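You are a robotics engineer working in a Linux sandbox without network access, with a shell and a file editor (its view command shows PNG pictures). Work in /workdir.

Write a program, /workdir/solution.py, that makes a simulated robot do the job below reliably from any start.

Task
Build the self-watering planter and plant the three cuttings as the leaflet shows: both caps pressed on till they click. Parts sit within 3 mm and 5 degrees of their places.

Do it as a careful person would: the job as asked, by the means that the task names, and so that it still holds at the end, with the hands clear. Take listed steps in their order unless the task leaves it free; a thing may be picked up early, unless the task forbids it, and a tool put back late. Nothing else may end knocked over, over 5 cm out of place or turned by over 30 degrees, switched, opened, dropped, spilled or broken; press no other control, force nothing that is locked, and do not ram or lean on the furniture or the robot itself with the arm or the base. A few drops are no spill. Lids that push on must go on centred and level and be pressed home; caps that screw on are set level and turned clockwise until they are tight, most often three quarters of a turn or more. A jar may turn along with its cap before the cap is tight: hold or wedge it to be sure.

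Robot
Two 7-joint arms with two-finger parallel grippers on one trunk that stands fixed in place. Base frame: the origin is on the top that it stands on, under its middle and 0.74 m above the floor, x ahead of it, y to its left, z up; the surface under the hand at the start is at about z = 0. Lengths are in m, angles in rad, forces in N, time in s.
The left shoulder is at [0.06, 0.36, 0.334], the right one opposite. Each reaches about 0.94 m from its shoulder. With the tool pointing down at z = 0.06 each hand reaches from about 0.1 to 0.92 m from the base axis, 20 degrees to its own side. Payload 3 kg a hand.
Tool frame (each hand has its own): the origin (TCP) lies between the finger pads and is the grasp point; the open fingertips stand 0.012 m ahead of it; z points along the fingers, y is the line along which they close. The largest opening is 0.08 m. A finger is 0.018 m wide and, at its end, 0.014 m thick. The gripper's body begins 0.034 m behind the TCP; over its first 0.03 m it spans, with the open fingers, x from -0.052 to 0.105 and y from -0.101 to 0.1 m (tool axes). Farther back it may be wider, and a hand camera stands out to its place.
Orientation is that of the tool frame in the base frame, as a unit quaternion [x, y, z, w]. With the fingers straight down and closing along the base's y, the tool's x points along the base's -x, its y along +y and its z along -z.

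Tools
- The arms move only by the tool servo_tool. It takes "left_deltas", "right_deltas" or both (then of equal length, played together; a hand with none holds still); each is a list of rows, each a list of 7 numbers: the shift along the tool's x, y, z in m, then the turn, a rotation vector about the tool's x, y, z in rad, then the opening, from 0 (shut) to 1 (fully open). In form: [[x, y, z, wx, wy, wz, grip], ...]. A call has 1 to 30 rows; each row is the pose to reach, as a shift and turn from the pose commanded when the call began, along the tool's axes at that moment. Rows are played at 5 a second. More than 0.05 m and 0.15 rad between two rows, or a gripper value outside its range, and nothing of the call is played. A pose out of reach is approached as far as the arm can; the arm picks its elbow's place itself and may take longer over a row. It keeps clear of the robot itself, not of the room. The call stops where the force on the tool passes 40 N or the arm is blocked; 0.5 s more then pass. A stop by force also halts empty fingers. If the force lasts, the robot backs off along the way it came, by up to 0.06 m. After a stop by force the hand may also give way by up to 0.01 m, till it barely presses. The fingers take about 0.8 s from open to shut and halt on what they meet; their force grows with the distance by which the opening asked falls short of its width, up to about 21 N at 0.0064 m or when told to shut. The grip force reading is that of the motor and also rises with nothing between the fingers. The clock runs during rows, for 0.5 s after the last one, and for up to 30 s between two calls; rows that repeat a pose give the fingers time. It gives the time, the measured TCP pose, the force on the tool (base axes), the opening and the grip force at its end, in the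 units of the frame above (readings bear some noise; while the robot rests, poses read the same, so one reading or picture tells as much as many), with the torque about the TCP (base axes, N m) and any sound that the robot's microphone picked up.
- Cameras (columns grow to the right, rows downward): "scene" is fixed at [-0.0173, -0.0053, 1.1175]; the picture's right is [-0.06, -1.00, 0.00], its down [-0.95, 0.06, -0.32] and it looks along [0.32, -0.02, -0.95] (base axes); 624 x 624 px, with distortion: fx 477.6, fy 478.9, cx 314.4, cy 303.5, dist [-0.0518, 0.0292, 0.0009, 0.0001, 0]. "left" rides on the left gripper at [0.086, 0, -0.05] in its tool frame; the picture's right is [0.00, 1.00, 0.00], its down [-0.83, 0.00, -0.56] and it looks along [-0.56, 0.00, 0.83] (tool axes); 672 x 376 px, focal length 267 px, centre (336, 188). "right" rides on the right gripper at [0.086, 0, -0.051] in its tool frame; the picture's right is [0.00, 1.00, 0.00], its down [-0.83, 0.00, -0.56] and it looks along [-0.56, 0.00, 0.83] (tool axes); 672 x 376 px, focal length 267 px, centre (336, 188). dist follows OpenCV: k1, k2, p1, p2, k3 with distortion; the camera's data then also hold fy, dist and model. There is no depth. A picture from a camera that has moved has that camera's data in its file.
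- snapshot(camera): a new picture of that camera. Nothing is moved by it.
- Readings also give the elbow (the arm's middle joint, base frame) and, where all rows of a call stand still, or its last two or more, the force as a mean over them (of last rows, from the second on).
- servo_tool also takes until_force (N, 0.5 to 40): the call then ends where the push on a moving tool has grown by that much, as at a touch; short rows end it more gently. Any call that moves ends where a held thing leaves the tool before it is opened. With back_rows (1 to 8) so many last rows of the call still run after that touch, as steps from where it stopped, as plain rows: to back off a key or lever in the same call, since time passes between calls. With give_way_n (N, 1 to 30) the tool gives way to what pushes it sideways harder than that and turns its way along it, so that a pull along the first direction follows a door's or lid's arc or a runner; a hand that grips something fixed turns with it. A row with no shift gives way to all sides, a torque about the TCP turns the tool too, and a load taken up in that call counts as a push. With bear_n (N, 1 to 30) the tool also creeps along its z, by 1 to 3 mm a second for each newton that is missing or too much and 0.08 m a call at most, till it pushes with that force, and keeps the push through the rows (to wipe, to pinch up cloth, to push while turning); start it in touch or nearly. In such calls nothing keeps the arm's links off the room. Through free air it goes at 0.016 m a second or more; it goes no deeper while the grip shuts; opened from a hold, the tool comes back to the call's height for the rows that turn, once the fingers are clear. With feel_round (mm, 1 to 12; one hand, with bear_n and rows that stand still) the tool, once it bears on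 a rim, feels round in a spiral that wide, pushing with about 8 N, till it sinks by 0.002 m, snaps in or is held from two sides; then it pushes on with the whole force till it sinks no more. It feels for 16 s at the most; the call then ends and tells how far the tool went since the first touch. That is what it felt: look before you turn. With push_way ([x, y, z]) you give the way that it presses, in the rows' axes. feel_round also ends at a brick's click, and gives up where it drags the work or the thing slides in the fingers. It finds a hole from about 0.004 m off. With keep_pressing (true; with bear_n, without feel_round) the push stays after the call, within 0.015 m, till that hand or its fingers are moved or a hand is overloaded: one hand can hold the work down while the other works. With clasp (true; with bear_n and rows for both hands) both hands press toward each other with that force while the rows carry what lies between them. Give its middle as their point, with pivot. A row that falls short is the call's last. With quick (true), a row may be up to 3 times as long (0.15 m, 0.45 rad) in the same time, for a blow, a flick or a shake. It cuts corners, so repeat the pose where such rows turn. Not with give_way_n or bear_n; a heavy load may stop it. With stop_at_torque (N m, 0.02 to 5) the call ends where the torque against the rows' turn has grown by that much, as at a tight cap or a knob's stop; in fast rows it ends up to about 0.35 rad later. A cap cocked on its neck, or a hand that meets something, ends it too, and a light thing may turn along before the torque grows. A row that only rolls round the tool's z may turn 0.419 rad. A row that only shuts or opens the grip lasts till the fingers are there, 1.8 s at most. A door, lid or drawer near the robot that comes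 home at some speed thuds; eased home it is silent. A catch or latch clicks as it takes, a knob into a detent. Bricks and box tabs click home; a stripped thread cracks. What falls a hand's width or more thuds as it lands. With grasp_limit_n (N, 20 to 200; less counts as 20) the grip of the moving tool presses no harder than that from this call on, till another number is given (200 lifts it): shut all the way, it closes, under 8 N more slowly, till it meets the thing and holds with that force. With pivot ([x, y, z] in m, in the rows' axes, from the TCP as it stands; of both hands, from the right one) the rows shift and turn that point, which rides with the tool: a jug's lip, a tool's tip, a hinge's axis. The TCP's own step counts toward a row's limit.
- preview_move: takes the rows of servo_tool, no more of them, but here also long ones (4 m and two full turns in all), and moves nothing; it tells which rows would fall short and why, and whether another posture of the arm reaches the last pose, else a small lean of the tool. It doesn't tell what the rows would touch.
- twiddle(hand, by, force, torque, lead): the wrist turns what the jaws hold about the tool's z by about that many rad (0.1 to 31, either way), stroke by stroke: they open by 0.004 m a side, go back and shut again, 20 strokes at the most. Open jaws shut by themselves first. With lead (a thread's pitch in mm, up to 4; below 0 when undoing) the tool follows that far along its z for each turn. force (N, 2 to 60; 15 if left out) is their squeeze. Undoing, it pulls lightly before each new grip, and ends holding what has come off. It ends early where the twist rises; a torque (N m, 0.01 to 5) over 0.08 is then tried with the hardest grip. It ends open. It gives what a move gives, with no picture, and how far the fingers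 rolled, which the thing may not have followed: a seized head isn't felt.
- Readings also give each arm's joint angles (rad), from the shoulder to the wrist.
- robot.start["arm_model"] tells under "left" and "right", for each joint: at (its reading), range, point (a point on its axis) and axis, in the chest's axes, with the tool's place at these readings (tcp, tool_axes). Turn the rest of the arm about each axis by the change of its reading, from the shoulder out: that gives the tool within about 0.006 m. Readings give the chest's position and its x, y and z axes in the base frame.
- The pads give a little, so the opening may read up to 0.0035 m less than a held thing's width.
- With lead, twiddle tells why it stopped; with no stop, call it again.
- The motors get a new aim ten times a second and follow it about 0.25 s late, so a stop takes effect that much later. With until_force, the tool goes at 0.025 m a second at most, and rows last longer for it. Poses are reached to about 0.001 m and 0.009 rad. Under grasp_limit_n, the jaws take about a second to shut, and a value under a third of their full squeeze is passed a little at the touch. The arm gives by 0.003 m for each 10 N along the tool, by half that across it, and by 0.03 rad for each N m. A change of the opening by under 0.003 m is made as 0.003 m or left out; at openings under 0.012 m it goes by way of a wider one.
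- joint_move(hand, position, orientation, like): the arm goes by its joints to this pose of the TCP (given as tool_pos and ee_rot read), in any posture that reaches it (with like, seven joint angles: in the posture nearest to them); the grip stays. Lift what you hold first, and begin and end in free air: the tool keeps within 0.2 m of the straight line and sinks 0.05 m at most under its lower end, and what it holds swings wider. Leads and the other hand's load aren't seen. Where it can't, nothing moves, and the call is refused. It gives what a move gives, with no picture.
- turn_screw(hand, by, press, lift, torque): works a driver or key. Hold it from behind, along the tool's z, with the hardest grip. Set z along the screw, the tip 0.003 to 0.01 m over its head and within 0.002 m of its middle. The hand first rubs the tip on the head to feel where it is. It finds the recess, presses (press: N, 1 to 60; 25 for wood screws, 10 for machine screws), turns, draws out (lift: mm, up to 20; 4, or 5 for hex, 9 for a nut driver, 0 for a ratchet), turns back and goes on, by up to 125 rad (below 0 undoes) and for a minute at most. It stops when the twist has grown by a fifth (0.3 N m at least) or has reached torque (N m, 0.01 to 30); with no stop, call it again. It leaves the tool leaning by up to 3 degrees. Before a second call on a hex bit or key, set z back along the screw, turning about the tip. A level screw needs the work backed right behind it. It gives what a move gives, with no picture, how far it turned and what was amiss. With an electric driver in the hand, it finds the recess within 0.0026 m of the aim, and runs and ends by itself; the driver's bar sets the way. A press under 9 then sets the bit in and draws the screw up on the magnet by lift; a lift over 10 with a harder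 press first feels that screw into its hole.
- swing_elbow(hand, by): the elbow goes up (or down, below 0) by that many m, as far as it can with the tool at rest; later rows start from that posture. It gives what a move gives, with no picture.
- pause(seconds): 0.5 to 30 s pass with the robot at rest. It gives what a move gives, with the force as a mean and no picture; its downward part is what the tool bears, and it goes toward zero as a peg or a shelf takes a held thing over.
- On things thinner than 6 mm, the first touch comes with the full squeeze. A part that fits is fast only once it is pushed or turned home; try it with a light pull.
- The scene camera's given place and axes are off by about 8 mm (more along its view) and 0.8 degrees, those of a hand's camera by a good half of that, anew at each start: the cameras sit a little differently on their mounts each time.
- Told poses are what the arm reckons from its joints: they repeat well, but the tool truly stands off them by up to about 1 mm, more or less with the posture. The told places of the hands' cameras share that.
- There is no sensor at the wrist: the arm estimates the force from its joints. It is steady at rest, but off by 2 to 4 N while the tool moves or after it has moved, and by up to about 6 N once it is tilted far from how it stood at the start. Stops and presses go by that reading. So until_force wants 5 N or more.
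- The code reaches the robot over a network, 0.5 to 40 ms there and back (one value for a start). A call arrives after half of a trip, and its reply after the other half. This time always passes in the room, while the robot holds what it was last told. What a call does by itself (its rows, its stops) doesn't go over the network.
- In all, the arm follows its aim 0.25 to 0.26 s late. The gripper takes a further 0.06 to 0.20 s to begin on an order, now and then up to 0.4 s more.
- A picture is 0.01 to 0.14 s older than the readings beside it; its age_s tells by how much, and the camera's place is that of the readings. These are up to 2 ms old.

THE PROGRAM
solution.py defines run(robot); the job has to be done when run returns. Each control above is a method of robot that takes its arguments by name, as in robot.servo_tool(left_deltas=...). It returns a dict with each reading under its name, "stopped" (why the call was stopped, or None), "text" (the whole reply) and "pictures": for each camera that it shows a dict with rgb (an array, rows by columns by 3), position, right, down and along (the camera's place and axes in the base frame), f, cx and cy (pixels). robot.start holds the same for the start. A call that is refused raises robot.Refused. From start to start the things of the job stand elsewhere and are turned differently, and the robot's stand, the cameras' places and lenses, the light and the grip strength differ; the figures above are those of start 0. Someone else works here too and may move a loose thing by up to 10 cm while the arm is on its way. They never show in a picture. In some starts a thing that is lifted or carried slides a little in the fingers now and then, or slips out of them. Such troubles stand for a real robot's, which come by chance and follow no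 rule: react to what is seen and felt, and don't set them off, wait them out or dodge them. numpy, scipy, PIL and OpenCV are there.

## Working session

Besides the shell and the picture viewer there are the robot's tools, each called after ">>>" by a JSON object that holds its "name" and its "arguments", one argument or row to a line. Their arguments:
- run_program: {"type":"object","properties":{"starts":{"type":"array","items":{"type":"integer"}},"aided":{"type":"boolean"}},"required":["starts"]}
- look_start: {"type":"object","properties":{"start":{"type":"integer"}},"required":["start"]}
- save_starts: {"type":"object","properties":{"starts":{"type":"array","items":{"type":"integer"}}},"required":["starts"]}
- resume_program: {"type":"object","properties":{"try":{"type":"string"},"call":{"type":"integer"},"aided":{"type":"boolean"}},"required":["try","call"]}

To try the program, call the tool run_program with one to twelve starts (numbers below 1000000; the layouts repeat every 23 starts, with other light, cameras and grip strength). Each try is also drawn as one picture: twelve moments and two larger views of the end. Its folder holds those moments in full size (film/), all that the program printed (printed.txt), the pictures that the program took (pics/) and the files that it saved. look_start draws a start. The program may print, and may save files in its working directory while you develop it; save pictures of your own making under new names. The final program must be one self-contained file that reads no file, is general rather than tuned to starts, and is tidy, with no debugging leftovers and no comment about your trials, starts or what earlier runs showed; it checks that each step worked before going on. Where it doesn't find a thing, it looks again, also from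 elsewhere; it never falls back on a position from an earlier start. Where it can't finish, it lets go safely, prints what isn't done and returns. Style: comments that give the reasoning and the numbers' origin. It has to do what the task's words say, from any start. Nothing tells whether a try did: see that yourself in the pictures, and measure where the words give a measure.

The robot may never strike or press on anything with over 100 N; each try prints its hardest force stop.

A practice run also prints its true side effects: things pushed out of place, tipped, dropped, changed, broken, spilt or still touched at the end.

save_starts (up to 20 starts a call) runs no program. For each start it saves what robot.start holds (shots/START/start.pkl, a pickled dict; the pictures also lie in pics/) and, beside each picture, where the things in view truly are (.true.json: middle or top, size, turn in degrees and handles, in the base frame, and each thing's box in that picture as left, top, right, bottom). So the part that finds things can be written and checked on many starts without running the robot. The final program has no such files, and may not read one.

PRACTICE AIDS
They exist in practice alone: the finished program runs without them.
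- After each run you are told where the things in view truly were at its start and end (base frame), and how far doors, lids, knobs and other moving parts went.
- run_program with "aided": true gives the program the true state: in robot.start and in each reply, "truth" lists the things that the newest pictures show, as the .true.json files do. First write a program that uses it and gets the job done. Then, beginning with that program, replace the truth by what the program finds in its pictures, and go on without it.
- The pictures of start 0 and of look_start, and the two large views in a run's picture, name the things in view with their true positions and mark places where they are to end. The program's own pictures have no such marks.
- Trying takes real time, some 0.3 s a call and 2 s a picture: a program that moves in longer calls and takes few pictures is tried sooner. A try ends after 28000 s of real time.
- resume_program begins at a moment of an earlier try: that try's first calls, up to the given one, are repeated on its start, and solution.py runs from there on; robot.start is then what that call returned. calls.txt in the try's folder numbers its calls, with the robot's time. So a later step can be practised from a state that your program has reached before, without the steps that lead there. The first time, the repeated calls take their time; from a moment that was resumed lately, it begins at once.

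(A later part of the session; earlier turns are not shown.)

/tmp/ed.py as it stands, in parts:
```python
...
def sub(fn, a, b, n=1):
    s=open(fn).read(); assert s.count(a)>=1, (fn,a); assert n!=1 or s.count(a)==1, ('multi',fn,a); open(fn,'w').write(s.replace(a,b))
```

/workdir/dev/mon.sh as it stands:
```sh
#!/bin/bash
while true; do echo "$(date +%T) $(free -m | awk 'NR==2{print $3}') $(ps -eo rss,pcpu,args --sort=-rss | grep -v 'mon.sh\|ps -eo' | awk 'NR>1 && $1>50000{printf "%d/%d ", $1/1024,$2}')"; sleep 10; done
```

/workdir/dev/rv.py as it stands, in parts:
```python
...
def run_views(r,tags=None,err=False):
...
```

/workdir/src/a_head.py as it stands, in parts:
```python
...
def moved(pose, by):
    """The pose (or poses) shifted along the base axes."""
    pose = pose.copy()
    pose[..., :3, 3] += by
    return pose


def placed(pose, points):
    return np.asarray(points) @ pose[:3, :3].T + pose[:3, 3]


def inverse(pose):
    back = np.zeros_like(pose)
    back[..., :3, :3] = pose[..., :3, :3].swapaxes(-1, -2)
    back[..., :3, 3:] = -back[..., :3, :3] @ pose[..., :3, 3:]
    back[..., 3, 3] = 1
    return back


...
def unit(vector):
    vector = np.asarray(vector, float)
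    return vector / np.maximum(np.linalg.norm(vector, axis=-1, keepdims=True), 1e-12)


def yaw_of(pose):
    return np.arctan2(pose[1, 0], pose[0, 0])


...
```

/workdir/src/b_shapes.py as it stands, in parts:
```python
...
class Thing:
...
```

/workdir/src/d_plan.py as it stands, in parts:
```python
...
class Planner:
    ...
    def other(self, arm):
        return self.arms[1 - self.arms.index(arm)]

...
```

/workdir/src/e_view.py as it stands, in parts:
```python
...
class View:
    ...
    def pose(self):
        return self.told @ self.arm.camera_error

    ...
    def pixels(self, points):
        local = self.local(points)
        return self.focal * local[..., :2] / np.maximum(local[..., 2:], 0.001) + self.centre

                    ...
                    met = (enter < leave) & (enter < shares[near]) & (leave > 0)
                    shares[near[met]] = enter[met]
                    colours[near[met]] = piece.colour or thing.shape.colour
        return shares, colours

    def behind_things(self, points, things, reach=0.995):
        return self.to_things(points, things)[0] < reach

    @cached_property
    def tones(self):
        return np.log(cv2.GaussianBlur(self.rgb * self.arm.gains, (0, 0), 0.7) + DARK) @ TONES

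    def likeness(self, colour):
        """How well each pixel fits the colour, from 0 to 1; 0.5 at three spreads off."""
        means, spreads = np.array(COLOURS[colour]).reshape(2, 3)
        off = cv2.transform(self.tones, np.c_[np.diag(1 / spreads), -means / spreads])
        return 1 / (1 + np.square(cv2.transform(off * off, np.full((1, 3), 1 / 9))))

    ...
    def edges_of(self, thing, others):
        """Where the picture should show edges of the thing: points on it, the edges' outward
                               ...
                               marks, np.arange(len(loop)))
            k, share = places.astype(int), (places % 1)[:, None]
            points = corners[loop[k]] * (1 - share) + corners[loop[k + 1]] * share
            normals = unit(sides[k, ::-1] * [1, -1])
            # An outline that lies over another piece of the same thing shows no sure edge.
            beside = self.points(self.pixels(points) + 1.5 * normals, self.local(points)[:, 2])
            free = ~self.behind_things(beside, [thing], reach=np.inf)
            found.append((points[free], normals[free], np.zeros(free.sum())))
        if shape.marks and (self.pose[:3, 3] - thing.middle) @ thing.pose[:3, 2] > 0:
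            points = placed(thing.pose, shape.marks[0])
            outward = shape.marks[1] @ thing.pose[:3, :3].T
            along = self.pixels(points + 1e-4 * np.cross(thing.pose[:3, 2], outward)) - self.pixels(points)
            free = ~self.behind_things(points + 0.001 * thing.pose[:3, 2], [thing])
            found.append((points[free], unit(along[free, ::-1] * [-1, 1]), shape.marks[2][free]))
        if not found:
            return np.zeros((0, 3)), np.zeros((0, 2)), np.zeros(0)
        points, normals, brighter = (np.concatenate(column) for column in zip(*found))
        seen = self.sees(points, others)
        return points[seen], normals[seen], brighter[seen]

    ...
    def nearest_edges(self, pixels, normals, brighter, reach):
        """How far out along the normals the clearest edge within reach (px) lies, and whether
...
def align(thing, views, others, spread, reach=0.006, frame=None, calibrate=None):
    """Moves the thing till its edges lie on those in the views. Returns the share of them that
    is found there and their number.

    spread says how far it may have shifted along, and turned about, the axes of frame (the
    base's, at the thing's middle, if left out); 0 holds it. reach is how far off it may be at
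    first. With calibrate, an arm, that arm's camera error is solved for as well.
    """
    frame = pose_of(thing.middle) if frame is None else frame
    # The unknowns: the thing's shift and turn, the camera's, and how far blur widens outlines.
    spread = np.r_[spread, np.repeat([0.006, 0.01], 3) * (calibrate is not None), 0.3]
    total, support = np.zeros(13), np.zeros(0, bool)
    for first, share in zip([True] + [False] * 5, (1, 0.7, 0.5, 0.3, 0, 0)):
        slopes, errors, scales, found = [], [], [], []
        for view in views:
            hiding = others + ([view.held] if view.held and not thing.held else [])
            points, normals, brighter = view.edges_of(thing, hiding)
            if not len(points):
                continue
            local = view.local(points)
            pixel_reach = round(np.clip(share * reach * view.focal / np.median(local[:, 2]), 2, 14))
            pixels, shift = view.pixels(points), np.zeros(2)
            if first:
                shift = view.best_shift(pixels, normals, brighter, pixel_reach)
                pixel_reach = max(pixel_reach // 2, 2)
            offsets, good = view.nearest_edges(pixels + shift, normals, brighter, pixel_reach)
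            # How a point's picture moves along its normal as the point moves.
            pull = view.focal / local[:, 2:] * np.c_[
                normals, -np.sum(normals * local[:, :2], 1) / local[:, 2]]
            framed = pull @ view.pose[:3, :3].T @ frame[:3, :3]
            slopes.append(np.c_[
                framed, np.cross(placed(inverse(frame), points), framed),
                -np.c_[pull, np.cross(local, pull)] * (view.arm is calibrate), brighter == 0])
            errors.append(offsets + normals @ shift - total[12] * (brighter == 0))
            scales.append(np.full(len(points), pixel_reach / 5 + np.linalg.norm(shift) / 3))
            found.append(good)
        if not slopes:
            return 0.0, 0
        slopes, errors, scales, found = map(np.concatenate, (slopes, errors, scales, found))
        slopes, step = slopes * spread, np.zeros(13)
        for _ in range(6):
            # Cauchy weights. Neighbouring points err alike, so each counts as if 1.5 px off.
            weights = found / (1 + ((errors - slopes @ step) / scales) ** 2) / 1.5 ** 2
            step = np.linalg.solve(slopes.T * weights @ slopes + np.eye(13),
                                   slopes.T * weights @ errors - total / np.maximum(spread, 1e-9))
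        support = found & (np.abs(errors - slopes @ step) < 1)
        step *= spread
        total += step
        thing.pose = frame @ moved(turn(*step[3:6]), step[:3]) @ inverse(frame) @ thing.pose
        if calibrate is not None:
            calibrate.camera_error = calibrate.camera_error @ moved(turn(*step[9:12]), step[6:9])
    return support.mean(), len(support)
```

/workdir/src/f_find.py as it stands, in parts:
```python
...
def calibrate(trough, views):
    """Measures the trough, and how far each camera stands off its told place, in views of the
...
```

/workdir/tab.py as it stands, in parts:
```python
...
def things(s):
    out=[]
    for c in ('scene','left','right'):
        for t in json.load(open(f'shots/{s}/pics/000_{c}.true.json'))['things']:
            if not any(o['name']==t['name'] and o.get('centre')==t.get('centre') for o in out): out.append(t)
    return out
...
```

```bash
cd /workdir; cat src/h_job.py; cat dev/r_run.py dev/hooks.py build dev/lg
```

```text
# ----------------------------------------------------------------------------- the job

CAPS = (FILLER_CAP, GAUGE_CAP)
TOUCH = 6                           # N; the force reading strays by up to 4 N while the tool moves
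HOME, HOME_TURN = 0.003, 3.5 * DEG  # the task allows 3 mm and 5 degrees


class Step:
    """One part's place: at this point (mm) in the frame of the thing that the step base has fitted.
    From where the part first meets its hole or neck it sinks by sink; from above all round it, by
    depth."""

    def __init__(self, shape, base, at, sink=0, depth=None):
        self.shape, self.base, self.at = shape, base, np.array(at) * MM
        self.sink, self.lift = sink * MM, (depth or sink) * MM + HOVER
        self.thing = None

    @property
    def seat(self):
        base = self.base.thing.pose if self.base.thing else self.base.seat
        return base @ pose_of(self.at)

    @property
    def place(self):
        return Place(self.seat, self.lift, self.shape.turns)

    def holds(self, thing, leeway=1.0):
        """Whether the thing's pose is one that it may have here."""
        distance, angle = gap_between(thing.pose, self.place.nearest(self.shape, thing.pose))
        return distance < leeway * HOME and angle < HOME_TURN


def leaflet_steps(trough):
    """The steps in the leaflet's order. A cutting's lower leaf points to the end with the gauge."""
    start = Step(TROUGH, None, (0, 0, 0))
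    start.thing = trough
    deck = Step(DECK, start, (0, 0, 53), sink=7)
    pots = [Step(POT, deck, (*place, -13), sink=25) for place in POT_PLACES]
    tube = Step(TUBE, deck, (*GAUGE_PLACE, -45), sink=57)
    return [*[Step(WICK, start, (*place, 8), sink=12, depth=52) for place in POT_PLACES],
            deck, Step(FILLER_CAP, deck, (*FILLER_PLACE, 14), sink=11), *pots,
            tube, Step(FLOAT, tube, (0, 0, 4), sink=91), Step(GAUGE_CAP, tube, (0, 0, 87), sink=8, depth=22),
            *[Step(ARCH, deck, (*place, 12), sink=20) for place in ARCH_PLACES],
            *[Step(CUTTING, pot, (0, 0, 4), sink=36) for pot in pots]]


class Builder(Crew):
    """Carries out the steps."""

    def __init__(self, robot):
        super().__init__(robot)
        self.steps = leaflet_steps(self.trough)
        self.weighed = []       # parts for which an early move has been considered
        self.checked = False    # the whole planter has been looked at since the last move

    # -- handling

    def enter(self, arm, way):
        self.travel(arm, way.gate_joints, way.gate)
        arm.way = way

    def lift(self, arm):
        """Straight up to the top of the hand's way."""
        arm.move(moved(arm.aim, max(arm.way.above[2, 3] - arm.aim[2, 3], 0.001) * UP), pace=0.25)

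    def leave(self, arm):
        """Up and out of the hand's way, into free air."""
        if arm.aim[2, 3] < arm.way.above[2, 3] - 0.003:
            self.lift(arm)
        way, arm.way = arm.way, None
        arm.move(way.gate, pace=0.5)

    def measure_hold(self, arm, view):
        """Fits the held thing to the view. Between the flat pads it can only slide along them and
        turn about the line along which they close. Mostly it has not, so a larger slide has to fit
        clearly better. False if none fits."""
        thing, trials = arm.load, []
        for slide, handicap in ((0.0005, 0), (0.003, 0.08), (0.007, 0.15)):
            thing.pose = view.tool @ arm.hold
            spread = [slide, 0.0005, slide, 0.015, 0.01 + 15 * slide, 0.015]
            support, count = align(thing, [view], self.others(), spread, 0.001 + 2 * slide, frame=view.tool)
            change = inverse(view.tool) @ thing.pose @ inverse(arm.hold)  # DEV
            note('  hold', slide / MM, support, count, change[:3, 3] / MM, rotation_vector(change[:3, :3]) / DEG, 'err', Dev.err(thing))  # DEV
            trials.append((support * (count >= 20) - handicap, inverse(view.tool) @ thing.pose))
            if trials[-1][0] > 0.8:
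                break
        support, hold = max(trials, key=lambda trial: trial[0])
        arm.hold = hold if support > 0.4 else arm.hold
        thing.pose = view.tool @ arm.hold
        return support > 0.4

    def pick(self, plan):
        """Takes the thing. It is measured from three heights on the way, as it may have been moved."""
        arm, thing, way = plan.arm, plan.thing, plan.pick
        expected = thing.pose

        def goal(slide):
            thing.lost = not self.measure(thing, [self.look(arm)], slide) or gap_between(thing.pose, expected)[0] > 0.012
            if any(other.lost for other in self.things):
                raise Trouble("something is not where it was")
            return thing.pose @ inverse(expected) @ way.goal

        Dev.tag = 'pick ' + thing.shape.name  # DEV
        self.stand_aside(self.planner.other(arm), plan.aside)
        arm.set_opening(plan.grip.openings[0])
        self.enter(arm, way)
        arm.move(moved(goal(0.003), way.lift * UP))
        arm.move(moved(goal(0.002), way.lift * UP))
        if arm.lower(way.lift, 0.004, TOUCH + 2):
            thing.sure = False
            raise Trouble(f"the fingers met something on their way to the {thing.shape.name}")
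        goal(0.001)
        # 20 N is the gentlest grip that there is; 200 lifts the limit.
        arm.set_opening(0, grasp_limit_n=20 if thing.shape is CUTTING else 200)
        note('  width', arm.width / MM)  # DEV
        if not -0.005 < arm.width - plan.grip.width < 0.003:    # the pads give by up to 3.5 mm
            thing.sure = False
            raise Trouble(f"the fingers did not close on the {thing.shape.name}")
        # Closing has drawn the grip's point into the middle between the pads.
        hold = inverse(arm.pose) @ thing.pose
        arm.hold = moved(hold, [0, -placed(hold, plan.grip.point)[1], 0])
        arm.load, arm.grip, arm.origin, thing.held = thing, plan.grip, Place(thing.pose, thing.lift), True
        self.lift(arm)
        Dev.tag = 'lifted ' + thing.shape.name  # DEV
        self.measure_hold(arm, self.look(arm))
        self.leave(arm)

    def put(self, arm, way, place, step=None):
        """Sets the held thing into the place, which is the step's if there is one, and lets go."""
        thing, sink = arm.load, step.sink if step else max(place.lift - HOVER, 0.005)
        self.enter(arm, way)
        for _ in range(3):
            # The part and its place are measured in the same pictures, so that errors cancel.
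            Dev.tag = 'hover ' + thing.shape.name  # DEV
            arm.move(way.above, pace=0.5)
            for height in (sink + 0.008, sink + 0.003):
                view = self.look(arm)
                self.measure_hold(arm, view)
                if step and (step.base.thing.lost or not self.measure(step.base.thing, [view], 0.001)):
                    step.base.thing.lost = True
                    raise Trouble(f"the {step.base.shape.name} is not where it was")
                goal = (step.place if step else place).nearest(thing.shape, way.goal @ arm.hold) @ inverse(arm.hold)
                if not self.planner.allows(goal, arm.grip.openings[1]):
                    raise Trouble(f"the {thing.shape.name} has slid too far in the fingers")
                arm.move(moved(goal, (arm.aim[2, 3] - goal[2, 3]) * UP), moved(goal, height * UP), pace=0.15)
            arm.snapped = False
            if self.feed(arm, goal, sink, step):
                break
            self.lift(arm)
        else:
            step.base.thing.sure = False
            raise Trouble(f"the {thing.shape.name} does not go into its place")
        arm.set_opening(arm.grip.openings[1])
        thing.pose, thing.lift = goal @ arm.hold, max(way.lift, PICK_LIFT)
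        arm.load, thing.held, thing.clicked, thing.presses = None, False, arm.snapped, 0
        self.lift(arm)
        Dev.tag = 'left ' + thing.shape.name  # DEV
        view = self.look(arm)
        thing.sure = self.sits(thing, step, [view]) if step else self.measure(thing, [view], 0.002)
        note('  TRUE', Dev.rec(thing))  # DEV
        self.leave(arm)

    def feed(self, arm, goal, sink, step):
        """Lowers the held thing, from just over its hole, till it bears. True if it is then home.
        Where it stops short, it stands on the rim, and the hand feels round for the hole."""
        def height():
            return arm.pose[2, 3] - goal[2, 3]

        touched = arm.lower(0.006, 0.001, TOUCH) or arm.lower(sink + 0.003, 0.0015, TOUCH)
        note('  fed', touched, (arm.pose - goal)[:3, 3] / MM, arm.force)  # DEV
        if step and height() > HOME:
            arm.play([arm.aim] * 3, bear_n=8, feel_round=3, push_way=(-arm.aim[2, :3]).tolist())
            note('  felt', (arm.pose - goal)[:3, 3] / MM, arm.force)  # DEV
        if not step or height() < HOME:
            return touched or not step
        # It may have slid up between the fingers, or down.
        hold = arm.hold
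        self.measure_hold(arm, self.look(arm))
        return (arm.pose @ arm.hold - goal @ hold)[2, 3] < HOME

    def sits(self, thing, step, views):
        """Whether the views show the thing in the step's place. Sideways its hole holds it."""
        seat, others = step.place.nearest(thing.shape, thing.pose), self.others(thing)
        trial = Thing(thing.shape, seat)
        spin = 0.002 / thing.shape.extent * bool(thing.shape.turns)
        support, count = align(trial, views, others, [0.001, 0.001, 0.002, 0, 0, spin], 0.004)
        colour = colour_shown(trial, views, others)
        note('  sits', thing.shape.name, support, count, colour, (trial.pose - seat)[:3, 3] / MM, gap_between(trial.pose, seat)[1] / DEG, 'err', Dev.err(trial))  # DEV
        return count < 20 or (support > 0.45 and colour > 0.15 and step.holds(trial))

    def press(self, cap):
        """Presses the cap with the shut fingertips, harder each time, till it is heard to snap."""
        arm, way, aside = self.planner.poke(cap)
        Dev.tag = 'press ' + cap.shape.name  # DEV
        self.stand_aside(self.planner.other(arm), aside)
        arm.set_opening(0)
        self.enter(arm, way)
        before = cap.pose
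        self.measure(cap, [self.look(arm)], 0.001)
        arm.move(moved(way.above, (cap.pose - before)[:3, 3]), pace=0.3)
        arm.snapped = False
        # The arm gives 3 mm for each 10 N and stops 0.25 s late, so longer strides press harder.
        arm.lower(way.lift + 0.004, 0.002, TOUCH)
        note('  touch', (arm.pose - way.goal)[:3, 3] / MM, arm.force)  # DEV
        for force, stride in ((15, 0.001), (25, 0.001), (35, 0.001), (40, 0.002)):
            if not arm.snapped:
                arm.lower(0.016, stride, force)
                note('  pressed', force, (arm.pose - way.goal)[:3, 3] / MM, arm.force, arm.snapped)  # DEV
                self.lift(arm)
        cap.clicked, cap.presses = arm.snapped, cap.presses + (not arm.snapped)
        self.leave(arm)
        if not cap.clicked:
            raise Trouble(f"the {cap.shape.name} did not click")

    # -- when something has gone wrong

    def set_aside(self, arm):
        """Puts the held thing on a free spot or back where it was. If there is no such way, it is
        lowered where it is till it bears."""
        thing = arm.load
        thing.pose = arm.pose @ arm.hold
        places = [Place(thing.set_down(spot, upright), HOVER, 0) for upright in (thing.standing, False)
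                  for spot in self.planner.free_spots(thing) if thing.shape.stands or not upright]
        for place in places + [arm.origin] if thing.shape.stands else [arm.origin] + places:
            way = self.planner.way_down(arm, place)
            if way:
                return self.put(arm, way, place)
        arm.way = Way(arm.aim, 0)
        arm.lower(arm.aim[2, 3], 0.004, TOUCH)
        arm.set_opening(arm.grip.openings[0])
        self.mislay(arm)

    def mislay(self, arm):
        """Notes that the hand's load has left it and lies somewhere below."""
        thing, arm.load = arm.load, None
        thing.pose = arm.pose @ arm.hold
        thing.pose = moved(thing.pose, -thing.bottom * UP)
        thing.held, thing.lost, thing.sure, thing.lift = False, True, True, PICK_LIFT

    def recover(self):
        """Brings both hands, empty, into free air."""
        for arm in self.arms:
            for _ in range(4):
                try:
                    if arm.load and arm.width < arm.grip.width - 0.005:
                        self.mislay(arm)
                    if not arm.load and arm.width > arm.opening + 0.003:      # shut on something else
                        arm.set_opening(arm.width + 0.012)
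                    if arm.way:
                        self.leave(arm)
                    if arm.load:
                        self.set_aside(arm)
                except Trouble as trouble:
                    self.report(trouble)

    def report(self, trouble):
        print(f"Trouble: {trouble}.")
        note('TROUBLE', trouble)  # DEV
        if isinstance(trouble, Slip) and trouble.arm.load:
            self.mislay(trouble.arm)

    # -- the steps

    def early_move(self):
        """Parts that stand close to the trough may be hemmed in once the planter has grown. The
        Transfer that takes the next such part away while that is easy; or None."""
        planter = [Thing(step.shape, step.seat) for step in self.steps]
        shapes = [step.shape for step in self.steps]
        for thing in self.things:
            beside = (np.abs(placed(inverse(self.trough.pose), thing.middle)[:2]) < [0.33, 0.21]).all()
            if beside and thing.shape.stands and not (thing.fitted or thing.shape is DECK or thing in self.weighed):
                first = shapes.index(thing.shape)
                gone = [other for other in self.things if other.shape in shapes[:first]]
                move = self.planner.early_move(thing, self.steps[first].place,
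                                               planter[:first + shapes.count(thing.shape) - 1], gone)
                self.weighed.append(thing)
                if move:
                    return move
        return None

    def advance(self, step):
        """One move toward getting the step done; or, if a part is in its place, the step's end."""
        place = step.place
        loose = [thing for thing in self.planner.all(step.shape) if not thing.fitted]
        for thing in loose:
            if step.holds(thing) and thing.presses < 2:
                if step.shape in CAPS and not thing.clicked:
                    self.press(thing)
                thing.pose = thing.pose if step.shape.turns else place.pose
                step.thing, thing.fitted = thing, True
                return
        plan = (step.shape is DECK and self.early_move()) or self.planner.next_move(loose, place)
        if not plan:
            loose[0].sure = False
            raise Trouble(f"no grip is to be had on the {step.shape.name}")
        note('PLAN', plan.thing.shape.name, plan.arm.side, plan.thing.middle / MM, 'g', plan.thing.shape.grips.index(plan.grip), Dev.pit(plan.pick), Dev.pit(plan.put), plan.cost, plan.place is place or plan.place.pose[:3, 3] / MM)  # DEV
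        self.checked = False
        self.pick(plan)
        self.put(plan.arm, plan.put, plan.place, step if plan.place is place else None)

    def check(self):
        """Looks at the finished planter from all sides. What does not seem to sit gets a closer look."""
        Dev.tag = 'check'  # DEV
        views = self.look_round(self.trough.middle + 0.06 * UP, 0.2, 0.25, 4)
        self.measure(self.planner.all(DECK)[0], views, 0.001)
        for step in self.steps:
            step.thing.sure = step.shape is WICK or self.sits(step.thing, step, views)
        self.checked = True

    def build(self):
        self.survey()
        troubles = 0
        for _ in range(8 * len(self.steps)):
            try:
                self.update_map()
                for step in self.steps:
                    if step.thing and not step.holds(step.thing, 1.5):      # it has been knocked since
                        step.thing.fitted = step.thing.clicked = False
                        step.thing = None
                step = next((step for step in self.steps if not step.thing), None)
                if step:
                    self.advance(step)
                elif self.checked:
                    return
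                else:
                    self.check()
            except Trouble as trouble:
                troubles += 1
                if troubles > 20:
                    raise
                self.report(trouble)
                self.recover()

    def finish(self):
        """Leaves the hands empty and clear, and tells what is not done."""
        self.recover()
        for arm in self.arms:
            with suppress(Trouble):
                self.stand_aside(arm, self.planner.rest(arm))
        left = [step.shape.name for step in self.steps if not step.thing]
        print(f"Not done: {', '.join(left)}." if left else "The planter is built and planted.")


def run(robot):
    builder = Builder(robot)
    Dev.things = lambda: builder.things  # DEV
    try:
        builder.build()
    except (Trouble, robot.Refused) as trouble:
        builder.report(trouble)
    builder.finish()
_run = run
def run(robot):
    t0 = time.process_time()
    try: _run(Spy(robot))
    except Exception: note(traceback.format_exc()); print(Dev.lines[-1][-900:])
    note('cpu', time.process_time() - t0, 'MB', Dev.mem()); dump()


# ---- dev hooks
import pickle, time, traceback
np.set_printoptions(suppress=True, precision=1, linewidth=170)
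class Dev:
    truth = []; views = []; lines = []; robot = None; tag = ''; last = None; t = 0
def note(*a):
    Dev.lines.append(f'[{Dev.t:.0f}s #{Dev.robot.n}] ' + ' '.join(f'{x:.2f}' if isinstance(x, float) else str(x) for x in a))
def absorb(reply):
    for t in reply.get('truth') or []:
        if t['name'] in NAMES:
            n = thing_of(t); n.rec = t
            Dev.truth = [o for o in Dev.truth if not (o.shape is n.shape and np.linalg.norm(o.middle - n.middle) < .012)] + [n]
class Spy:
    def __init__(s, r): s.r = r; s.start = r.start; s.Refused = r.Refused; s.n = 0; Dev.robot = s; absorb(r.start)
    def __getattr__(s, name):
        def call(**k):
            s.n += 1
            try: o = getattr(s.r, name)(**k)
            except s.r.Refused as e:
                note('REFUSED', name, str(e)[:160]); raise
            Dev.t = o.get('time_s', Dev.t)
            if name == 'snapshot': Dev.last = o; absorb(o)
            if o.get('stopped') and 'until_force' not in k: note('STOP', name, o['stopped'][:140])
            if name != 'preview_move' and 'out of reach' in o['text']: note('SHORT', o['text'][o['text'].index('out of reach') - 60:][:200].replace('\n', ' '))
            if o.get('sound'): note('SOUND', o['sound'])
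            return o
        return call
_view_init = View.__init__
def _spy_view(self, arm, picture, balls, held=None):
    _view_init(self, arm, picture, balls, held)
    self.n = Dev.robot.n; self.truth = Dev.last.get('truth')
    Dev.views.append(dict(n=self.n, side=arm.side, pic={k: v for k, v in picture.items() if k != 'rgb'}, pose=arm.pose.copy(), width=arm.width, balls=balls.astype(np.float32), truth=self.truth, tag=Dev.tag,
                          held=held and held.shape.name, hold=arm.hold.copy(), mount=arm.mount.copy(), err=arm.camera_error.copy(), gains=arm.gains.copy(), things=[(t.shape.name, t.pose.copy(), t.fitted, t.held) for t in getattr(Dev, 'things', lambda: [])() if not t.lost]))
View.__init__ = _spy_view
def dump():
    pickle.dump(dict(views=Dev.views, noways=Dev.noways, truth=[t.rec for t in Dev.truth]), open('dev.pkl', 'wb'))
    open('log.txt', 'w').write('\n'.join(Dev.lines) + '\n')
def _near(thing):
    c = [thing_of(t) for t in (Dev.last.get('truth') or []) if NAMES.get(t['name']) is thing.shape]; r = [t for t in (Dev.last.get('truth') or []) if NAMES.get(t['name']) is thing.shape]
    if not c: return None, None
    k = int(np.argmin([np.linalg.norm(t.middle - thing.middle) for t in c])); return c[k], r[k]
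def _err(thing):
    t, r = _near(thing)
    return None if t is None else f"{(thing.middle - t.middle) / MM} tilt {tilt_of(thing.pose) / DEG:.1f}/{r['tilt']}" + (f" yaw {yaw_of(thing.pose) / DEG:.1f}/{r['yaw']}" if thing.shape.turns else '')
def _rec(thing):
    t, r = _near(thing)
    return r and (r['centre'], r['foot_top_z'], r['tilt'], r['yaw'])
Dev.err = _err; Dev.rec = _rec
Dev.pit = lambda w: f"p{np.degrees(np.arctan2(np.hypot(*w.goal[:2, 2]) * np.sign(w.goal[2, 0]), -w.goal[2, 2])):.0f}y{np.degrees(np.arctan2(-w.goal[0, 1], w.goal[1, 1])):.0f}"
Dev.top = lambda: ' '.join('%.2f/%.2f@%d,%d,%d/%d' % l for l in sorted(find.log, reverse=True)[:2])
def _noway(c, arm, joints):
    note('NOWAY', arm.side, arm.joints, joints); Dev.noways.append(dict(side=arm.side, goal=joints, joints=[a.joints for a in c.arms], width=arm.width, fence=c.planner.fence, hold=arm.hold, things=[(t.shape.name, t.pose.copy(), t.held) for t in c.things]))
Dev.noway = _noway; Dev.noways = []
import resource
Dev.mem = lambda: resource.getrusage(resource.RUSAGE_SELF).ru_maxrss // 1024
#!/bin/bash
# ./build            final solution.py
# ./build dev/x.py   sources + dev hooks + that runner
cd /workdir
if [ -z "$1" ]; then cat src/*.py | sed '/# DEV$/d' > solution.py; else cat src/*.py dev/truth.py dev/hooks.py "$@" > solution.py; fi
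python3 -c "import ast;ast.parse(open('solution.py').read())" && wc -l solution.py
#!/bin/bash
# dev/lg run start 'sed range' [width] [extra grep -v]
grep -v "  hold\|  measure\|  width\|view cost\|arrived\|  posture\|  TRUE\|${5:-zzzz}" /workdir/runs/$1_start$2/log.txt | cut -c1-${4:-170} | sed -n "${3:-p}"
```

```bash
cd /workdir; cat dev/rv.py dev/t_fing.py dev/t_cal2.py dev/truth.py dev/load.py dev/offline.py dev/ed.py; pkill -f mon.sh; ls runs | tail -20; df -h /workdir | tail -1
```

```text
# load the views of a run
from load import *
from mont import *
from oldviews import draw,ortho
exec(open('/workdir/dev/truth.py').read())
SH={s.name:s for s in NAMES.values()}
class FA:
    def __init__(s,side): s.side=side;s.gains=np.ones(3,np.float32);s.camera_error=np.eye(4);s.width=.08;s.pose=np.eye(4);s.hold=np.eye(4);s.mount=pose_of([.0863,.0003,-.0506],np.array([[0,1,0],[-.8261,0,-.5635],[-.5635,0,.8261]]).T)
def rundir(r): return glob.glob(f"/workdir/runs/{int(r):03d}_*" if isinstance(r,int) else f"/workdir/runs/{r[0]:03d}_start{r[1]}")[0]
def run_views(r,tags=None,err=False):
    D=rundir(r);d=pickle.load(open(D+'/dev.pkl','rb'));A={s:FA(s) for s in('left','right')};V=[]
    F=sorted((f for f in glob.glob(D+'/pics/*.png') if not os.path.basename(f).startswith('000') and 'scene' not in f),key=lambda f:int(os.path.basename(f).split('_')[0]))[-len(d['views']):]
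    for e,f in zip(d['views'],F):
        if tags and not any(t in e['tag'] for t in tags): continue
        a=A[e['side']];a.width=e['width'];a.hold=e['hold'];a.mount=e.get('mount',a.mount)
        if err: a.camera_error=e['err']
        if 'gains' in e: a.gains=e['gains']
        pic=dict(e['pic'],rgb=cv2.imread(f)[...,::-1].copy())
        v=View(a,pic,e['balls'],e['held'] and Thing(SH[e['held']],np.eye(4)));v.e=e;v.tag=e['tag'];v.n=e['n'];V.append(v)
        v.things=[]
        for n,p,f,h in e['things']: t=Thing(SH[n],p);t.fitted=f;t.held=h;v.things.append(t)
    return V,A,[thing_of(t) for t in d['truth']]
from offline import *
import pickle
out=[]
for s in range(23):
    V,A,_=run_views(RUN[s],['calib']);u=world(s).all(TROUGH)[0];tr=Thing(TROUGH,u.pose.copy())
    r=calibrate(tr,V)
    for a in A.values():
        W=[v for v in V if v.arm is a]
        if not W: continue
        v=W[0]; v.rgb=np.median([w.rgb for w in W],0).astype(np.uint8); v.__dict__.pop('smooth',None)
        P=[];N=[]
        for side in (-1,1):
            h=v.width/2/MM
            for p,q in (([9,h+9.3,-4],[9,h+9.3,8]),([6,h+7.5,-7],[-6,h+7.5,-7])):
                pts=placed(v.tool,np.linspace(p,q,12)*[1,side,1]*MM);px=v.pixels(pts);d=unit(px[-1]-px[0]);n=d[::-1]*[1,-1];n*=np.sign(n[0])*side
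                P.append(pts);N.append(np.tile(n,(12,1)))
        P=np.vstack(P);N=np.vstack(N);px=v.pixels(P);b=-np.ones(len(P))
        sh=v.best_shift(px,N,b,12);o,g=v.nearest_edges(px+sh,N,b,6);o=o+N@sh
        # offsets as mm along y
        dy=np.sum((v.pixels(P+v.tool[:3,1]*MM*np.repeat([-1,1],24)[:,None])-px)*N,1)
        e=(o/dy).reshape(4,12);f=[np.polyval(np.polyfit(np.linspace(0,1,12),x,1),[0,1]) for x in e]
        out.append(np.ravel(f));print(s,a.side,f'{r:.2f} {v.width/MM:.1f}',g.sum(),np.ravel(f).round(1),np.round([np.std(x-np.polyval(np.polyfit(np.arange(12),x,1),np.arange(12))) for x in e],2).max())
out=np.array(out);print(np.median(out,0),out.mean(0),out.std(0),sep='\n')
from rv import *
for s in map(int,sys.argv[2:]):
    V,A,T=run_views((int(sys.argv[1]),s),['calib','wick'],err=True)
    tr=[t for t in T if t.shape is TROUGH]
    yt=round([v for v in V if v.tag!='calib'][0].things[0].pose[1,3],1)
    t=Thing(TROUGH,pose_of([.245 if s%23==9 else .295,yt,0])@turn(z=-np.pi/2))
    for side,a in A.items():
        W=[v for v in V if v.arm is a and (v.tag=='calib' or v.tag.startswith(('hover','left')))][:16]
        cal=[v for v in V if v.arm is a and v.tag!='calib']
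        if not cal: continue
        e0=cal[0].e['err'];a.camera_error=e0.copy()
        for k in range(3): sup=align(Thing(TROUGH,t.pose),W,[],[.0005,.0005,0,0,0,.002],.006,calibrate=a)
        tcp=inverse(a.mount)[:3,3]
        def at(E): return placed(a.mount@E,tcp)/MM
        print(s,side,len(W),np.round(sup,2),'cal',e0[:3,3].round(4)/MM,(rotation_vector(e0[:3,:3])*1000).round(1),'fit',a.camera_error[:3,3].round(4)/MM,(rotation_vector(a.camera_error[:3,:3])*1000).round(1),'tcp diff',(at(e0)-at(a.camera_error)).round(1))
# truth records -> Things (needs the solution's names in its globals)
NAMES={'planter deck':DECK,'wick':WICK,'inner pot':POT,'pothos cutting':CUTTING,'gauge tube':TUBE,'gauge float':FLOAT,'cane arch':ARCH,'filler cap':FILLER_CAP,'gauge cap':GAUGE_CAP,'leaflet':LEAFLET,'planter trough':TROUGH,'parts board':BOARD}
def thing_of(t):
    sh=NAMES[t['name']];c=np.array(t['centre'],float)
    if sh in(LEAFLET,BOARD,TROUGH): return Thing(sh,pose_of([c[0],c[1],0])@turn(z=t['yaw']*DEG))
    if sh is WICK and t['tilt']>80: t=dict(t,yaw=t['yaw']+90)
    return Thing(sh,pose_of(c)@turn(z=t['yaw']*DEG)@turn(y=t['tilt']*DEG)@pose_of(-sh.middle))
import glob,pickle,sys,os,time
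for _f in sorted(glob.glob('/workdir/src/*.py')): exec(compile(open(_f).read(),_f,'exec'))
np.set_printoptions(suppress=True,precision=2,linewidth=170)
from layouts import *
class FR: pass
def world(s):
    T=[thing_of(t) for t in recs(s)]
    has=lambda sh:[t for t in T if t.shape is sh]
    A=has(ARCH)
    if not has(BOARD):
        p=A[0].pose.copy();p[:3,3]=(A[0].pose[:3,3]+A[1].pose[:3,3])/2*[1,1,0];T.append(Thing(BOARD,p@pose_of([0,-.085,0])))
    yt=round((has(BOARD)[0].pose[1,3]+.345)/.1)*.1
    if not has(TROUGH): T.append(Thing(TROUGH,pose_of([.245 if s==9 else .295,yt,0])@turn(z=-90*DEG)))
    if not has(LEAFLET): T.append(Thing(LEAFLET,pose_of([.665,yt-.03,0])@turn(z=-90*DEG)))
    r=FR();r.start=pickle.load(open(f'/workdir/shots/{s}/start.pkl','rb'))
    arms=[Arm(r,'left'),Arm(r,'right')];P=Planner(arms);P.things=T
    P.table=np.array([[-.1,yt-.645],[.727 if s==9 else .777,yt+.665]]);P.fence=P.table+[[-.35,-.15],[.025,.15]]
    for a in arms:a.joints=P.rest(a)
    return P
def pit(w): return round(np.degrees(np.arccos(-w.goal[2,2]))*np.sign(w.goal[2,0]+1e-9))
def desc(m): return m and f"{m.arm.side[0]}{pit(m.pick)}/{pit(m.put)}g{m.thing.shape.grips.index(m.grip)}={m.cost:.1f}"
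if __name__=='__main__':
  for a in sys.argv[1:]:
    s,x,y=map(int,a.split(','));P=world(s);t=min(P.things,key=lambda t:np.linalg.norm(t.middle[:2]-np.array([x,y])*MM));out=[]
    for k in range(3): t0=time.time();m=P.transfer(t);out+=[desc(m),f'{time.time()-t0:.1f}s']
    print(a,t.shape.name,*out,flush=True)
import re
def sub(fn, a, b, n=1):
    s=open(fn).read(); assert s.count(a)>=1, (fn,a); assert n!=1 or s.count(a)==1, ('multi',fn,a); open(fn,'w').write(s.replace(a,b))
015_start0
016_start1
016_start11
016_start12
016_start13
016_start14
016_start15
016_start2
016_start20
016_start22
016_start4
016_start7
016_start9
017_start12
017_start14
017_start15
017_start2
017_start7
017_start9
018_start14
/dev/vda        252G  3.0G   79G   4% /
```

```bash
cd /workdir; cp -r src bak/src_0310; cat > /tmp/e1.py <<'EOF'
from ed import sub
f='/workdir/src/e_view.py'
sub(f,'''        if shape.marks and (self.pose[:3, 3] - thing.middle) @ thing.pose[:3, 2] > 0:
            points = placed(thing.pose, shape.marks[0])
            outward = shape.marks[1] @ thing.pose[:3, :3].T
            along = self.pixels(points + 1e-4 * np.cross(thing.pose[:3, 2], outward)) - self.pixels(points)
            free = ~self.behind_things(points + 0.001 * thing.pose[:3, 2], [thing])
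''','''        if shape.marks:
            points = placed(thing.pose, shape.marks[0])
            outward = shape.marks[1] @ thing.pose[:3, :3].T
            along = self.pixels(points + 1e-4 * np.cross(thing.pose[:3, 2], outward)) - self.pixels(points)
            # Seen at under 12 degrees, the edges on a face run into each other.
            free = ((unit(self.pose[:3, 3] - points) @ thing.pose[:3, 2] > 0.2)
                    & ~self.behind_things(points + 0.001 * thing.pose[:3, 2], [thing]))
''')
sub(f,'''    @cached_property
    def smooth(self):''','''    def finger_edges(self):
        """The same for two edges on each finger, where its dark pad meets the metal."""
        points, normals = [], []
        for side in (-1, 1):
            for ends in (((9, 9.5, -4), (9, 9.36, 8)), ((6, 6.94, -7), (-6, 6.94, -7))):
                line = placed(self.tool, (np.linspace(*ends, 12) * MM + [0, self.width / 2, 0]) * [1, side, 1])
                across = unit(np.diff(self.pixels(line), axis=0).mean(0))[::-1] * [1, -1]
                points += list(line)
                normals += [side * np.sign(across[0]) * across] * len(line)
        return np.array(points), np.array(normals), np.full(len(points), -1)

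    @cached_property
    def smooth(self):''')
sub(f,'''    first. With calibrate, an arm, that arm's camera error is solved for as well.
''','''    first. With calibrate, an arm, that arm's camera error is solved for as well; once that is
    small, the edges of its fingers tie the camera to the TCP.
''')
sub(f,'''        slopes, errors, scales, found = [], [], [], []
        for view in views:
            hiding = others + ([view.held] if view.held and not thing.held else [])
            points, normals, brighter = view.edges_of(thing, hiding)
            if not len(points):
                continue
''','''        sights = [(view, True, *view.edges_of(thing, others + [view.held] * bool(view.held and not thing.held)))
                  for view in views]
        sights += [(view, False, *view.finger_edges()) for view in views if view.arm is calibrate and reach < 0.01]
        slopes, errors, scales, found, owns = [], [], [], [], []
        for view, own, points, normals, brighter in sights:
            if not len(points):
                continue
''')
sub(f,'''            framed = pull @ view.pose[:3, :3].T @ frame[:3, :3]
''','''            framed = own * pull @ view.pose[:3, :3].T @ frame[:3, :3]
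''')
sub(f,'''            found.append(good)
        if not slopes:
            return 0.0, 0
        slopes, errors, scales, found = map(np.concatenate, (slopes, errors, scales, found))
''','''            found.append(good)
            owns.append(np.full(len(points), own))
        if not any(map(any, owns)):
            return 0.0, 0
        slopes, errors, scales, found, owns = map(np.concatenate, (slopes, errors, scales, found, owns))
''')
sub(f,'''        support = found & (np.abs(errors - slopes @ step) < 1)
''','''        support = (found & (np.abs(errors - slopes @ step) < 1))[owns]
''')
EOF
./py /tmp/e1.py
cat > dev/t_cal3.py <<'EOF'
# calibration: finger residuals and trough position error after calibrate
from rv import *
for run,ss in ((17,(2,7,9,12,14,15)),(16,(1,4,11,13,20,22))):
  for s in ss:
    V,A,T=run_views((run,s),['calib'])
    u=[t for t in T if t.shape is TROUGH]
    old={v.arm.side:None for v in V}
    W,_,_=run_views((run,s),['inspect','pick'],err=True)
    for v in W: old[v.arm.side]=v.e['err']
    p=W[0].things[0].pose
    tr=Thing(TROUGH,moved(p,[.004,-.003,0]));t0=time.time()
    r=calibrate(tr,V);out=[]
    for side,a in A.items():
        v=[v for v in V if v.arm is a][0];P,N,b=v.finger_edges();o,g=v.nearest_edges(v.pixels(P),N,b,3)
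        tcp=inverse(a.mount)[:3,3]
        at=lambda E: placed(a.mount@E,tcp)/MM
        out.append(f"{side} fing {np.sqrt(np.mean(o[g]**2)):.2f}px {g.sum()} d {(at(a.camera_error)-at(old[side])).round(1) if old[side] is not None else None}")
    print(run,s,f'{r:.2f}',(tr.pose[:2,3]/MM).round(1),f'{yaw_of(tr.pose)/DEG:.2f} old',(p[:2,3]/MM).round(1),*out,f'{time.time()-t0:.1f}s',flush=True)
EOF
export OMP_NUM_THREADS=1; ./py dev/t_cal3.py
```

```text
17 2 0.94 [295.5 200.4] -89.98 old [295.6 200. ] left fing 0.43px 48 d [2.1 0.3 0.6] right fing 0.27px 48 d [0.  0.4 0. ] 1.4s
17 7 0.94 [295.2 101.5] -89.90 old [295.2 101.3] left fing 0.18px 48 d [ 1.2 -0.4 -0. ] right fing 0.39px 48 d [-0.2 -1.1 -0.1] 1.4s
17 9 0.96 [ 244.7 -100.2] -89.93 old [ 244.8 -100.8] left fing 0.17px 48 d [0.6 0.4 0.3] right fing 0.15px 48 d [ 0.1  0.7 -0. ] 1.4s
17 12 0.95 [295.5  -0.5] -90.08 old [295.4  -0.5] left fing 0.16px 48 d [ 0.   0.3 -0. ] right fing 0.24px 48 d [0.3 0.6 0.6] 1.5s
17 14 0.97 [295.1  99.9] -90.01 old [295.1 100. ] left fing 0.14px 48 d [ 0.4 -0.1 -0.1] right fing 0.13px 48 d [-0.2 -0.5 -0.2] 1.5s
17 15 0.93 [ 296.4 -199.5] -89.93 old [ 296.6 -199.7] left fing 0.30px 48 d [ 3.  -0.3  0.8] right fing 0.12px 48 d [ 0.6 -0.7 -0.1] 1.4s
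16 1 0.95 [294.7 200.6] -89.93 old [294.6 201. ] left fing 0.29px 48 d [-0.2 -1.  -0.1] right fing 0.20px 48 d [-0.1 -1.2  0.1] 1.4s
16 4 0.95 [293.8  99.4] -90.11 old [293.6  99.5] left fing 0.40px 48 d [-1.6 -0.5 -0.4] right fing 0.21px 48 d [-0.8  0.5  0.1] 1.4s
16 11 0.94 [294.9 100.4] -89.99 old [295.  100.7] left fing 0.41px 48 d [-0.7 -0.7 -0.5] right fing 0.19px 48 d [ 0.8 -0.6  0.1] 1.4s
16 13 0.95 [295.3  99.9] -89.99 old [295.3 100.2] left fing 0.19px 48 d [ 0.8 -0.5  0.1] right fing 0.19px 48 d [-0.1 -0.3  0.2] 1.4s
16 20 0.96 [294.7 199.8] -90.00 old [294.6 199.6] left fing 0.22px 48 d [0.2 0.6 0.3] right fing 0.17px 48 d [-1.   0.3 -0.2] 1.3s
16 22 0.96 [295.3 199.9] -89.97 old [295.3 200.2] left fing 0.35px 48 d [ 0.1 -0.4 -0.3] right fing 0.29px 48 d [-0.  -0.4  0.2] 1.4s
```

```bash
cd /workdir; grep -h "PLAN\|  fed\|  felt\|  sits\|touch\|pressed" runs/017_start14/log.txt | cut -c1-175 | head -70; grep -h -A12 "PLAN deck" runs/017_start*/log.txt runs/015*/log.txt | grep "fed\|felt" | head -30
```

```text
[232s #166] PLAN wick right [ 603.4 -276.8   18. ] g 0 p4y16 p4y69 0.08 True
[284s #195]   fed True [ 0.3  0.3 -0.6] [-0.9  1.5  3.4]
[288s #198]   sits wick 0.82 55 0.7499148 [ 0.1 -0.3 -1. ] 0.00 err [-0.1  0.  -1. ] tilt 0.0/0
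[290s #199] PLAN wick left [106.  -30.2  18. ] g 0 p21y26 p21y-66 1.76 True
[338s #225]   fed True [-0.4 -0.5 -0.6] [0.  1.5 1.1]
[342s #228]   sits wick 0.82 49 0.9343476 [-0.4 -0.1 -0.4] 0.00 err [-0.2 -0.2 -0.4] tilt 0.0/0
[344s #229] PLAN cutting right [  74.8 -150.3   60. ] g 0 p-40y-137 p-40y30 1.05 [ 656. -263.    0.]
[397s #261]   fed True [-0.3  0.7 -0.6] [-2.   0.4  2. ]
[402s #265] PLAN wick left [  22.  -165.8   18. ] g 0 p22y73 p22y-95 1.49 True
[448s #295]   fed True [ 0.1 -0.2 -0.3] [ 1.5  2.4 -0.4]
[452s #298]   sits wick 0.90 48 0.9595386 [-0.   0.1 -0.5] 0.00 err [ 0.2 -0.2 -0.5] tilt 0.0/0
[453s #299] PLAN deck left [323.1 430.7  18. ] g 0 p26y80 p26y-0 0.28 True
[492s #325]   fed True [-0.2  0.1  1.2] [ 1.3  3.3 -3. ]
[496s #328]   sits deck 0.89 243 0.7261222 [ 0.3 -0.1  0.1] 0.06 err [ 0.6 -0.4  0.1] tilt 0.0/0 yaw -90.1/-90.0
[497s #329] PLAN filler cap left [284.1 629.7  10. ] g 0 p10y93 p10y18 0.08 True
[531s #353]   fed True [ 0.4 -0.3  1.4] [-0.1  0.   1.6]
[535s #356]   sits filler cap 0.81 129 0.9525662 [ 0.4 -0.4  0.7] 0.00 err [ 0.6  0.1 -0.3] tilt 0.0/0
[551s #366]   touch [0.3 0.2 1.3] [-1.7  0.4  3.4]
[554s #368] PLAN pot left [416.1 124.2  20. ] g 0 p25y-9 p25y-13 0.64 True
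[589s #393]   fed True [ 0.6 -0.1  0.3] [0.8 0.4 0.9]
[593s #396]   sits pot 1.00 208 0.95173043 [ 0.8 -0.  -0.1] 0.00 err [ 0.2  0.5 -0.1] tilt 0.0/0
[595s #397] PLAN pot right [466.   30.9  20. ] g 0 p13y11 p13y100 0.60 True
[635s #424]   fed True [-0.7  0.5 -0.5] [-1.   0.5  1.9]
[639s #427]   sits pot 0.97 199 0.8459168 [ 0.2  0.1 -0.4] 0.00 err [ 0.8 -0.3 -0.4] tilt 0.0/0
[640s #428] PLAN pot left [455.4 262.7  20. ] g 0 p2y-14 p2y-66 0.15 True
[677s #453]   fed True [ 1.   0.4 -0.1] [ 0.7  1.2 -0.7]
[681s #456]   sits pot 0.97 183 0.941963 [ 1.2  0.6 -0.1] 0.00 err [ 0.5 -1.  -0.1] tilt 0.0/0
[682s #457] PLAN gauge tube right [ 425.3 -385.3   47.5] g 0 p1y-48 p1y49 0.48 True
[730s #487]   fed True [0.6 0.1 0.8] [ 0.4 -0.1  2.3]
[734s #490]   sits gauge tube 0.77 106 0.65190756 [ 1.1 -0.6 -1.3] 0.00 err [ 0.5 -0.2 -1.8] tilt 0.0/0
[736s #491] PLAN gauge float left [ 240.9 -277.2   57.9] g 0 p-6y-90 p-6y172 0.57 True
[820s #556] PLAN gauge float right [ 239.6 -337.5   23.7] g 0 p49y-97 p-47y-169 5.09 True
[908s #596]   fed False [ 0.3 -0.4 -5.5] [-1.9  3.1  5. ]
[934s #617] PLAN gauge float right [ 246.7 -339.    23.7] g 0 p49y-100 p-46y138 5.22 True
[1016s #649]   fed True [ 1.2  0.2 -0.7] [0.4 0.3 3. ]
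[1021s #652]   sits gauge float 0.90 42 0.82657003 [0.6 0.6 0.2] 0.00 err [-0.2 -0.6 -0.6] tilt 0.0/0
[1022s #653] PLAN gauge cap left [194.2 591.3  15. ] g 0 p48y-20 p-42y130 0.73 True
[1064s #682]   fed True [ 0.2 -0.6  2.7] [0.5 1.  2.8]
[1067s #685]   sits gauge cap 0.75 160 0.6407761 [ 0.2 -0.2  2. ] 0.00 err [0.  0.1 0.7] tilt 0.0/0
[1087s #698]   touch [0.8 0.7 1.6] [-0.2  1.4  1.7]
[1089s #699]   pressed 15 [1.4 1.3 1.6] [-2.   0.4  4. ] False
[1094s #701]   pressed 25 [2.3 1.9 1.2] [-2.1 -1.3 18. ] False
[1099s #703]   pressed 35 [3.1 3.5 0.6] [-0.4  1.7  4.7] True
[1102s #705] PLAN cane arch right [ 420.8 -169.2   91.8] g 0 p-4y90 p-4y90 0.04 True
[1136s #729]   fed True [-0.5  0.9 -0.4] [-2.1  1.2  2.4]
[1139s #732]   sits cane arch 0.91 282 0.7373341 [-1.4  0.1 -1.5] 0.09 err [-0.4  0.3 -2. ] tilt 0.0/0 yaw 90.0/-90.0
[1141s #733] PLAN cane arch right [ 421.3 -294.1   91.5] g 0 p6y90 p6y90 0.03 True
[1173s #756]   fed True [-0.1  0.6 -1. ] [-2.3  0.5  3.2]
[1177s #759]   sits cane arch 0.95 265 0.7215696 [-0.   0.3 -1. ] 0.13 err [ 0.1 -0.3 -0.5] tilt 0.0/0 yaw 89.9/-90.0
[1178s #760] PLAN cutting right [ 525.3 -217.4   60. ] g 0 p-21y-3 p-21y16 0.22 True
[1221s #785]   fed True [ 0.4  0.1 -0.2] [0.2 0.8 1.5]
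[1225s #788]   sits cutting 0.75 248 0.27814758 [ 1.3 -0.1 -0.2] 0.14 err [ 1.   2.1 -0.2] tilt 0.1/0 yaw -89.8/-90.0
[1227s #789] PLAN cutting right [418.  -65.5  60. ] g 0 p-1y92 p-1y-179 0.21 True
[1267s #817]   fed True [ 1.   0.1 -0.1] [-1.2  0.2  2.8]
[1271s #820]   sits cutting 0.71 147 0.33952686 [ 0.3 -0.4 -0.5] 0.58 err [ 1.4  1.3 -0.5] tilt 0.1/0 yaw -89.4/-88.0
[1273s #821] PLAN cutting right [ 655.1 -263.6   60. ] g 0 p9y-7 p9y169 1.12 True
[1316s #851]   fed True [-0.3 -0.2 -0.5] [-1.5  1.   1.4]
[1320s #854]   sits cutting 0.85 101 0.39277756 [ 0.7 -0.3 -1.1] 0.19 err [ 1.1  1.5 -1.1] tilt 0.1/0 yaw -89.7/-89.0
[1351s #876]   sits deck 0.91 730 0.62739414 [-0.   0.   0.2] 0.03 err [0.1 0.4 0.2] tilt 0.0/0 yaw -90.1/-90.0
[1351s #876]   sits filler cap 0.93 188 0.82659864 [ 0.3 -0.6  0.4] 0.00 err [ 0.2 -0.2 -0.6] tilt 0.0/0
[1351s #876]   sits pot 0.93 266 0.674222 [ 0.5 -0.3  0.1] 0.00 err [0.7 0.1 0.1] tilt 0.0/0
[1351s #876]   sits pot 0.92 319 0.6941157 [ 0.3 -0.6  0.2] 0.00 err [ 0.4 -0.2  0.2] tilt 0.0/0
[1351s #876]   sits pot 0.92 289 0.655737 [0.7 0.4 0.1] 0.00 err [-0.3 -0.2  0.1] tilt 0.0/0
[1351s #876]   sits gauge tube 0.87 46 0.5557148 [-0.1 -0.3  0.3] 0.00 err [-0.1  0.1 -0.2] tilt 0.0/0
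[1351s #876]   sits gauge float 0.00 0 1.00 [0. 0. 0.] 0.00 err [ 0.3  0.3 -0.8] tilt 0.0/0
[1351s #876]   sits gauge cap 0.90 212 0.53510356 [-1.1 -0.4  0.4] 0.00 err [ 0.2 -0.   0.1] tilt 0.0/0
[1351s #876]   sits cane arch 0.86 819 0.7406436 [ 0.6 -0.2 -1.1] 0.25 err [ 0.8  0.2 -0.7] tilt 0.0/0 yaw 89.7/-90.0
[1351s #876]   sits cane arch 0.80 1049 0.8302241 [ 0.4  0.2 -0.6] 0.58 err [ 0.5 -0.5 -0.2] tilt 0.0/0 yaw 89.4/-90.0
[1351s #876]   sits cutting 0.79 238 0.24483404 [ 1.6 -0.3 -0.2] 0.22 err [ 1.5  1.8 -0.2] tilt 0.1/0 yaw -89.8/-90.0
[1351s #876]   sits cutting 0.80 284 0.42108434 [-0.1 -0.1  0.3] 2.01 err [1.1 1.6 0.3] tilt 0.1/0 yaw -88.0/-88.0
[1292s #870]   fed True [-0.3 -0.4  7.1] [ 0.1 -1.2  0.7]
```

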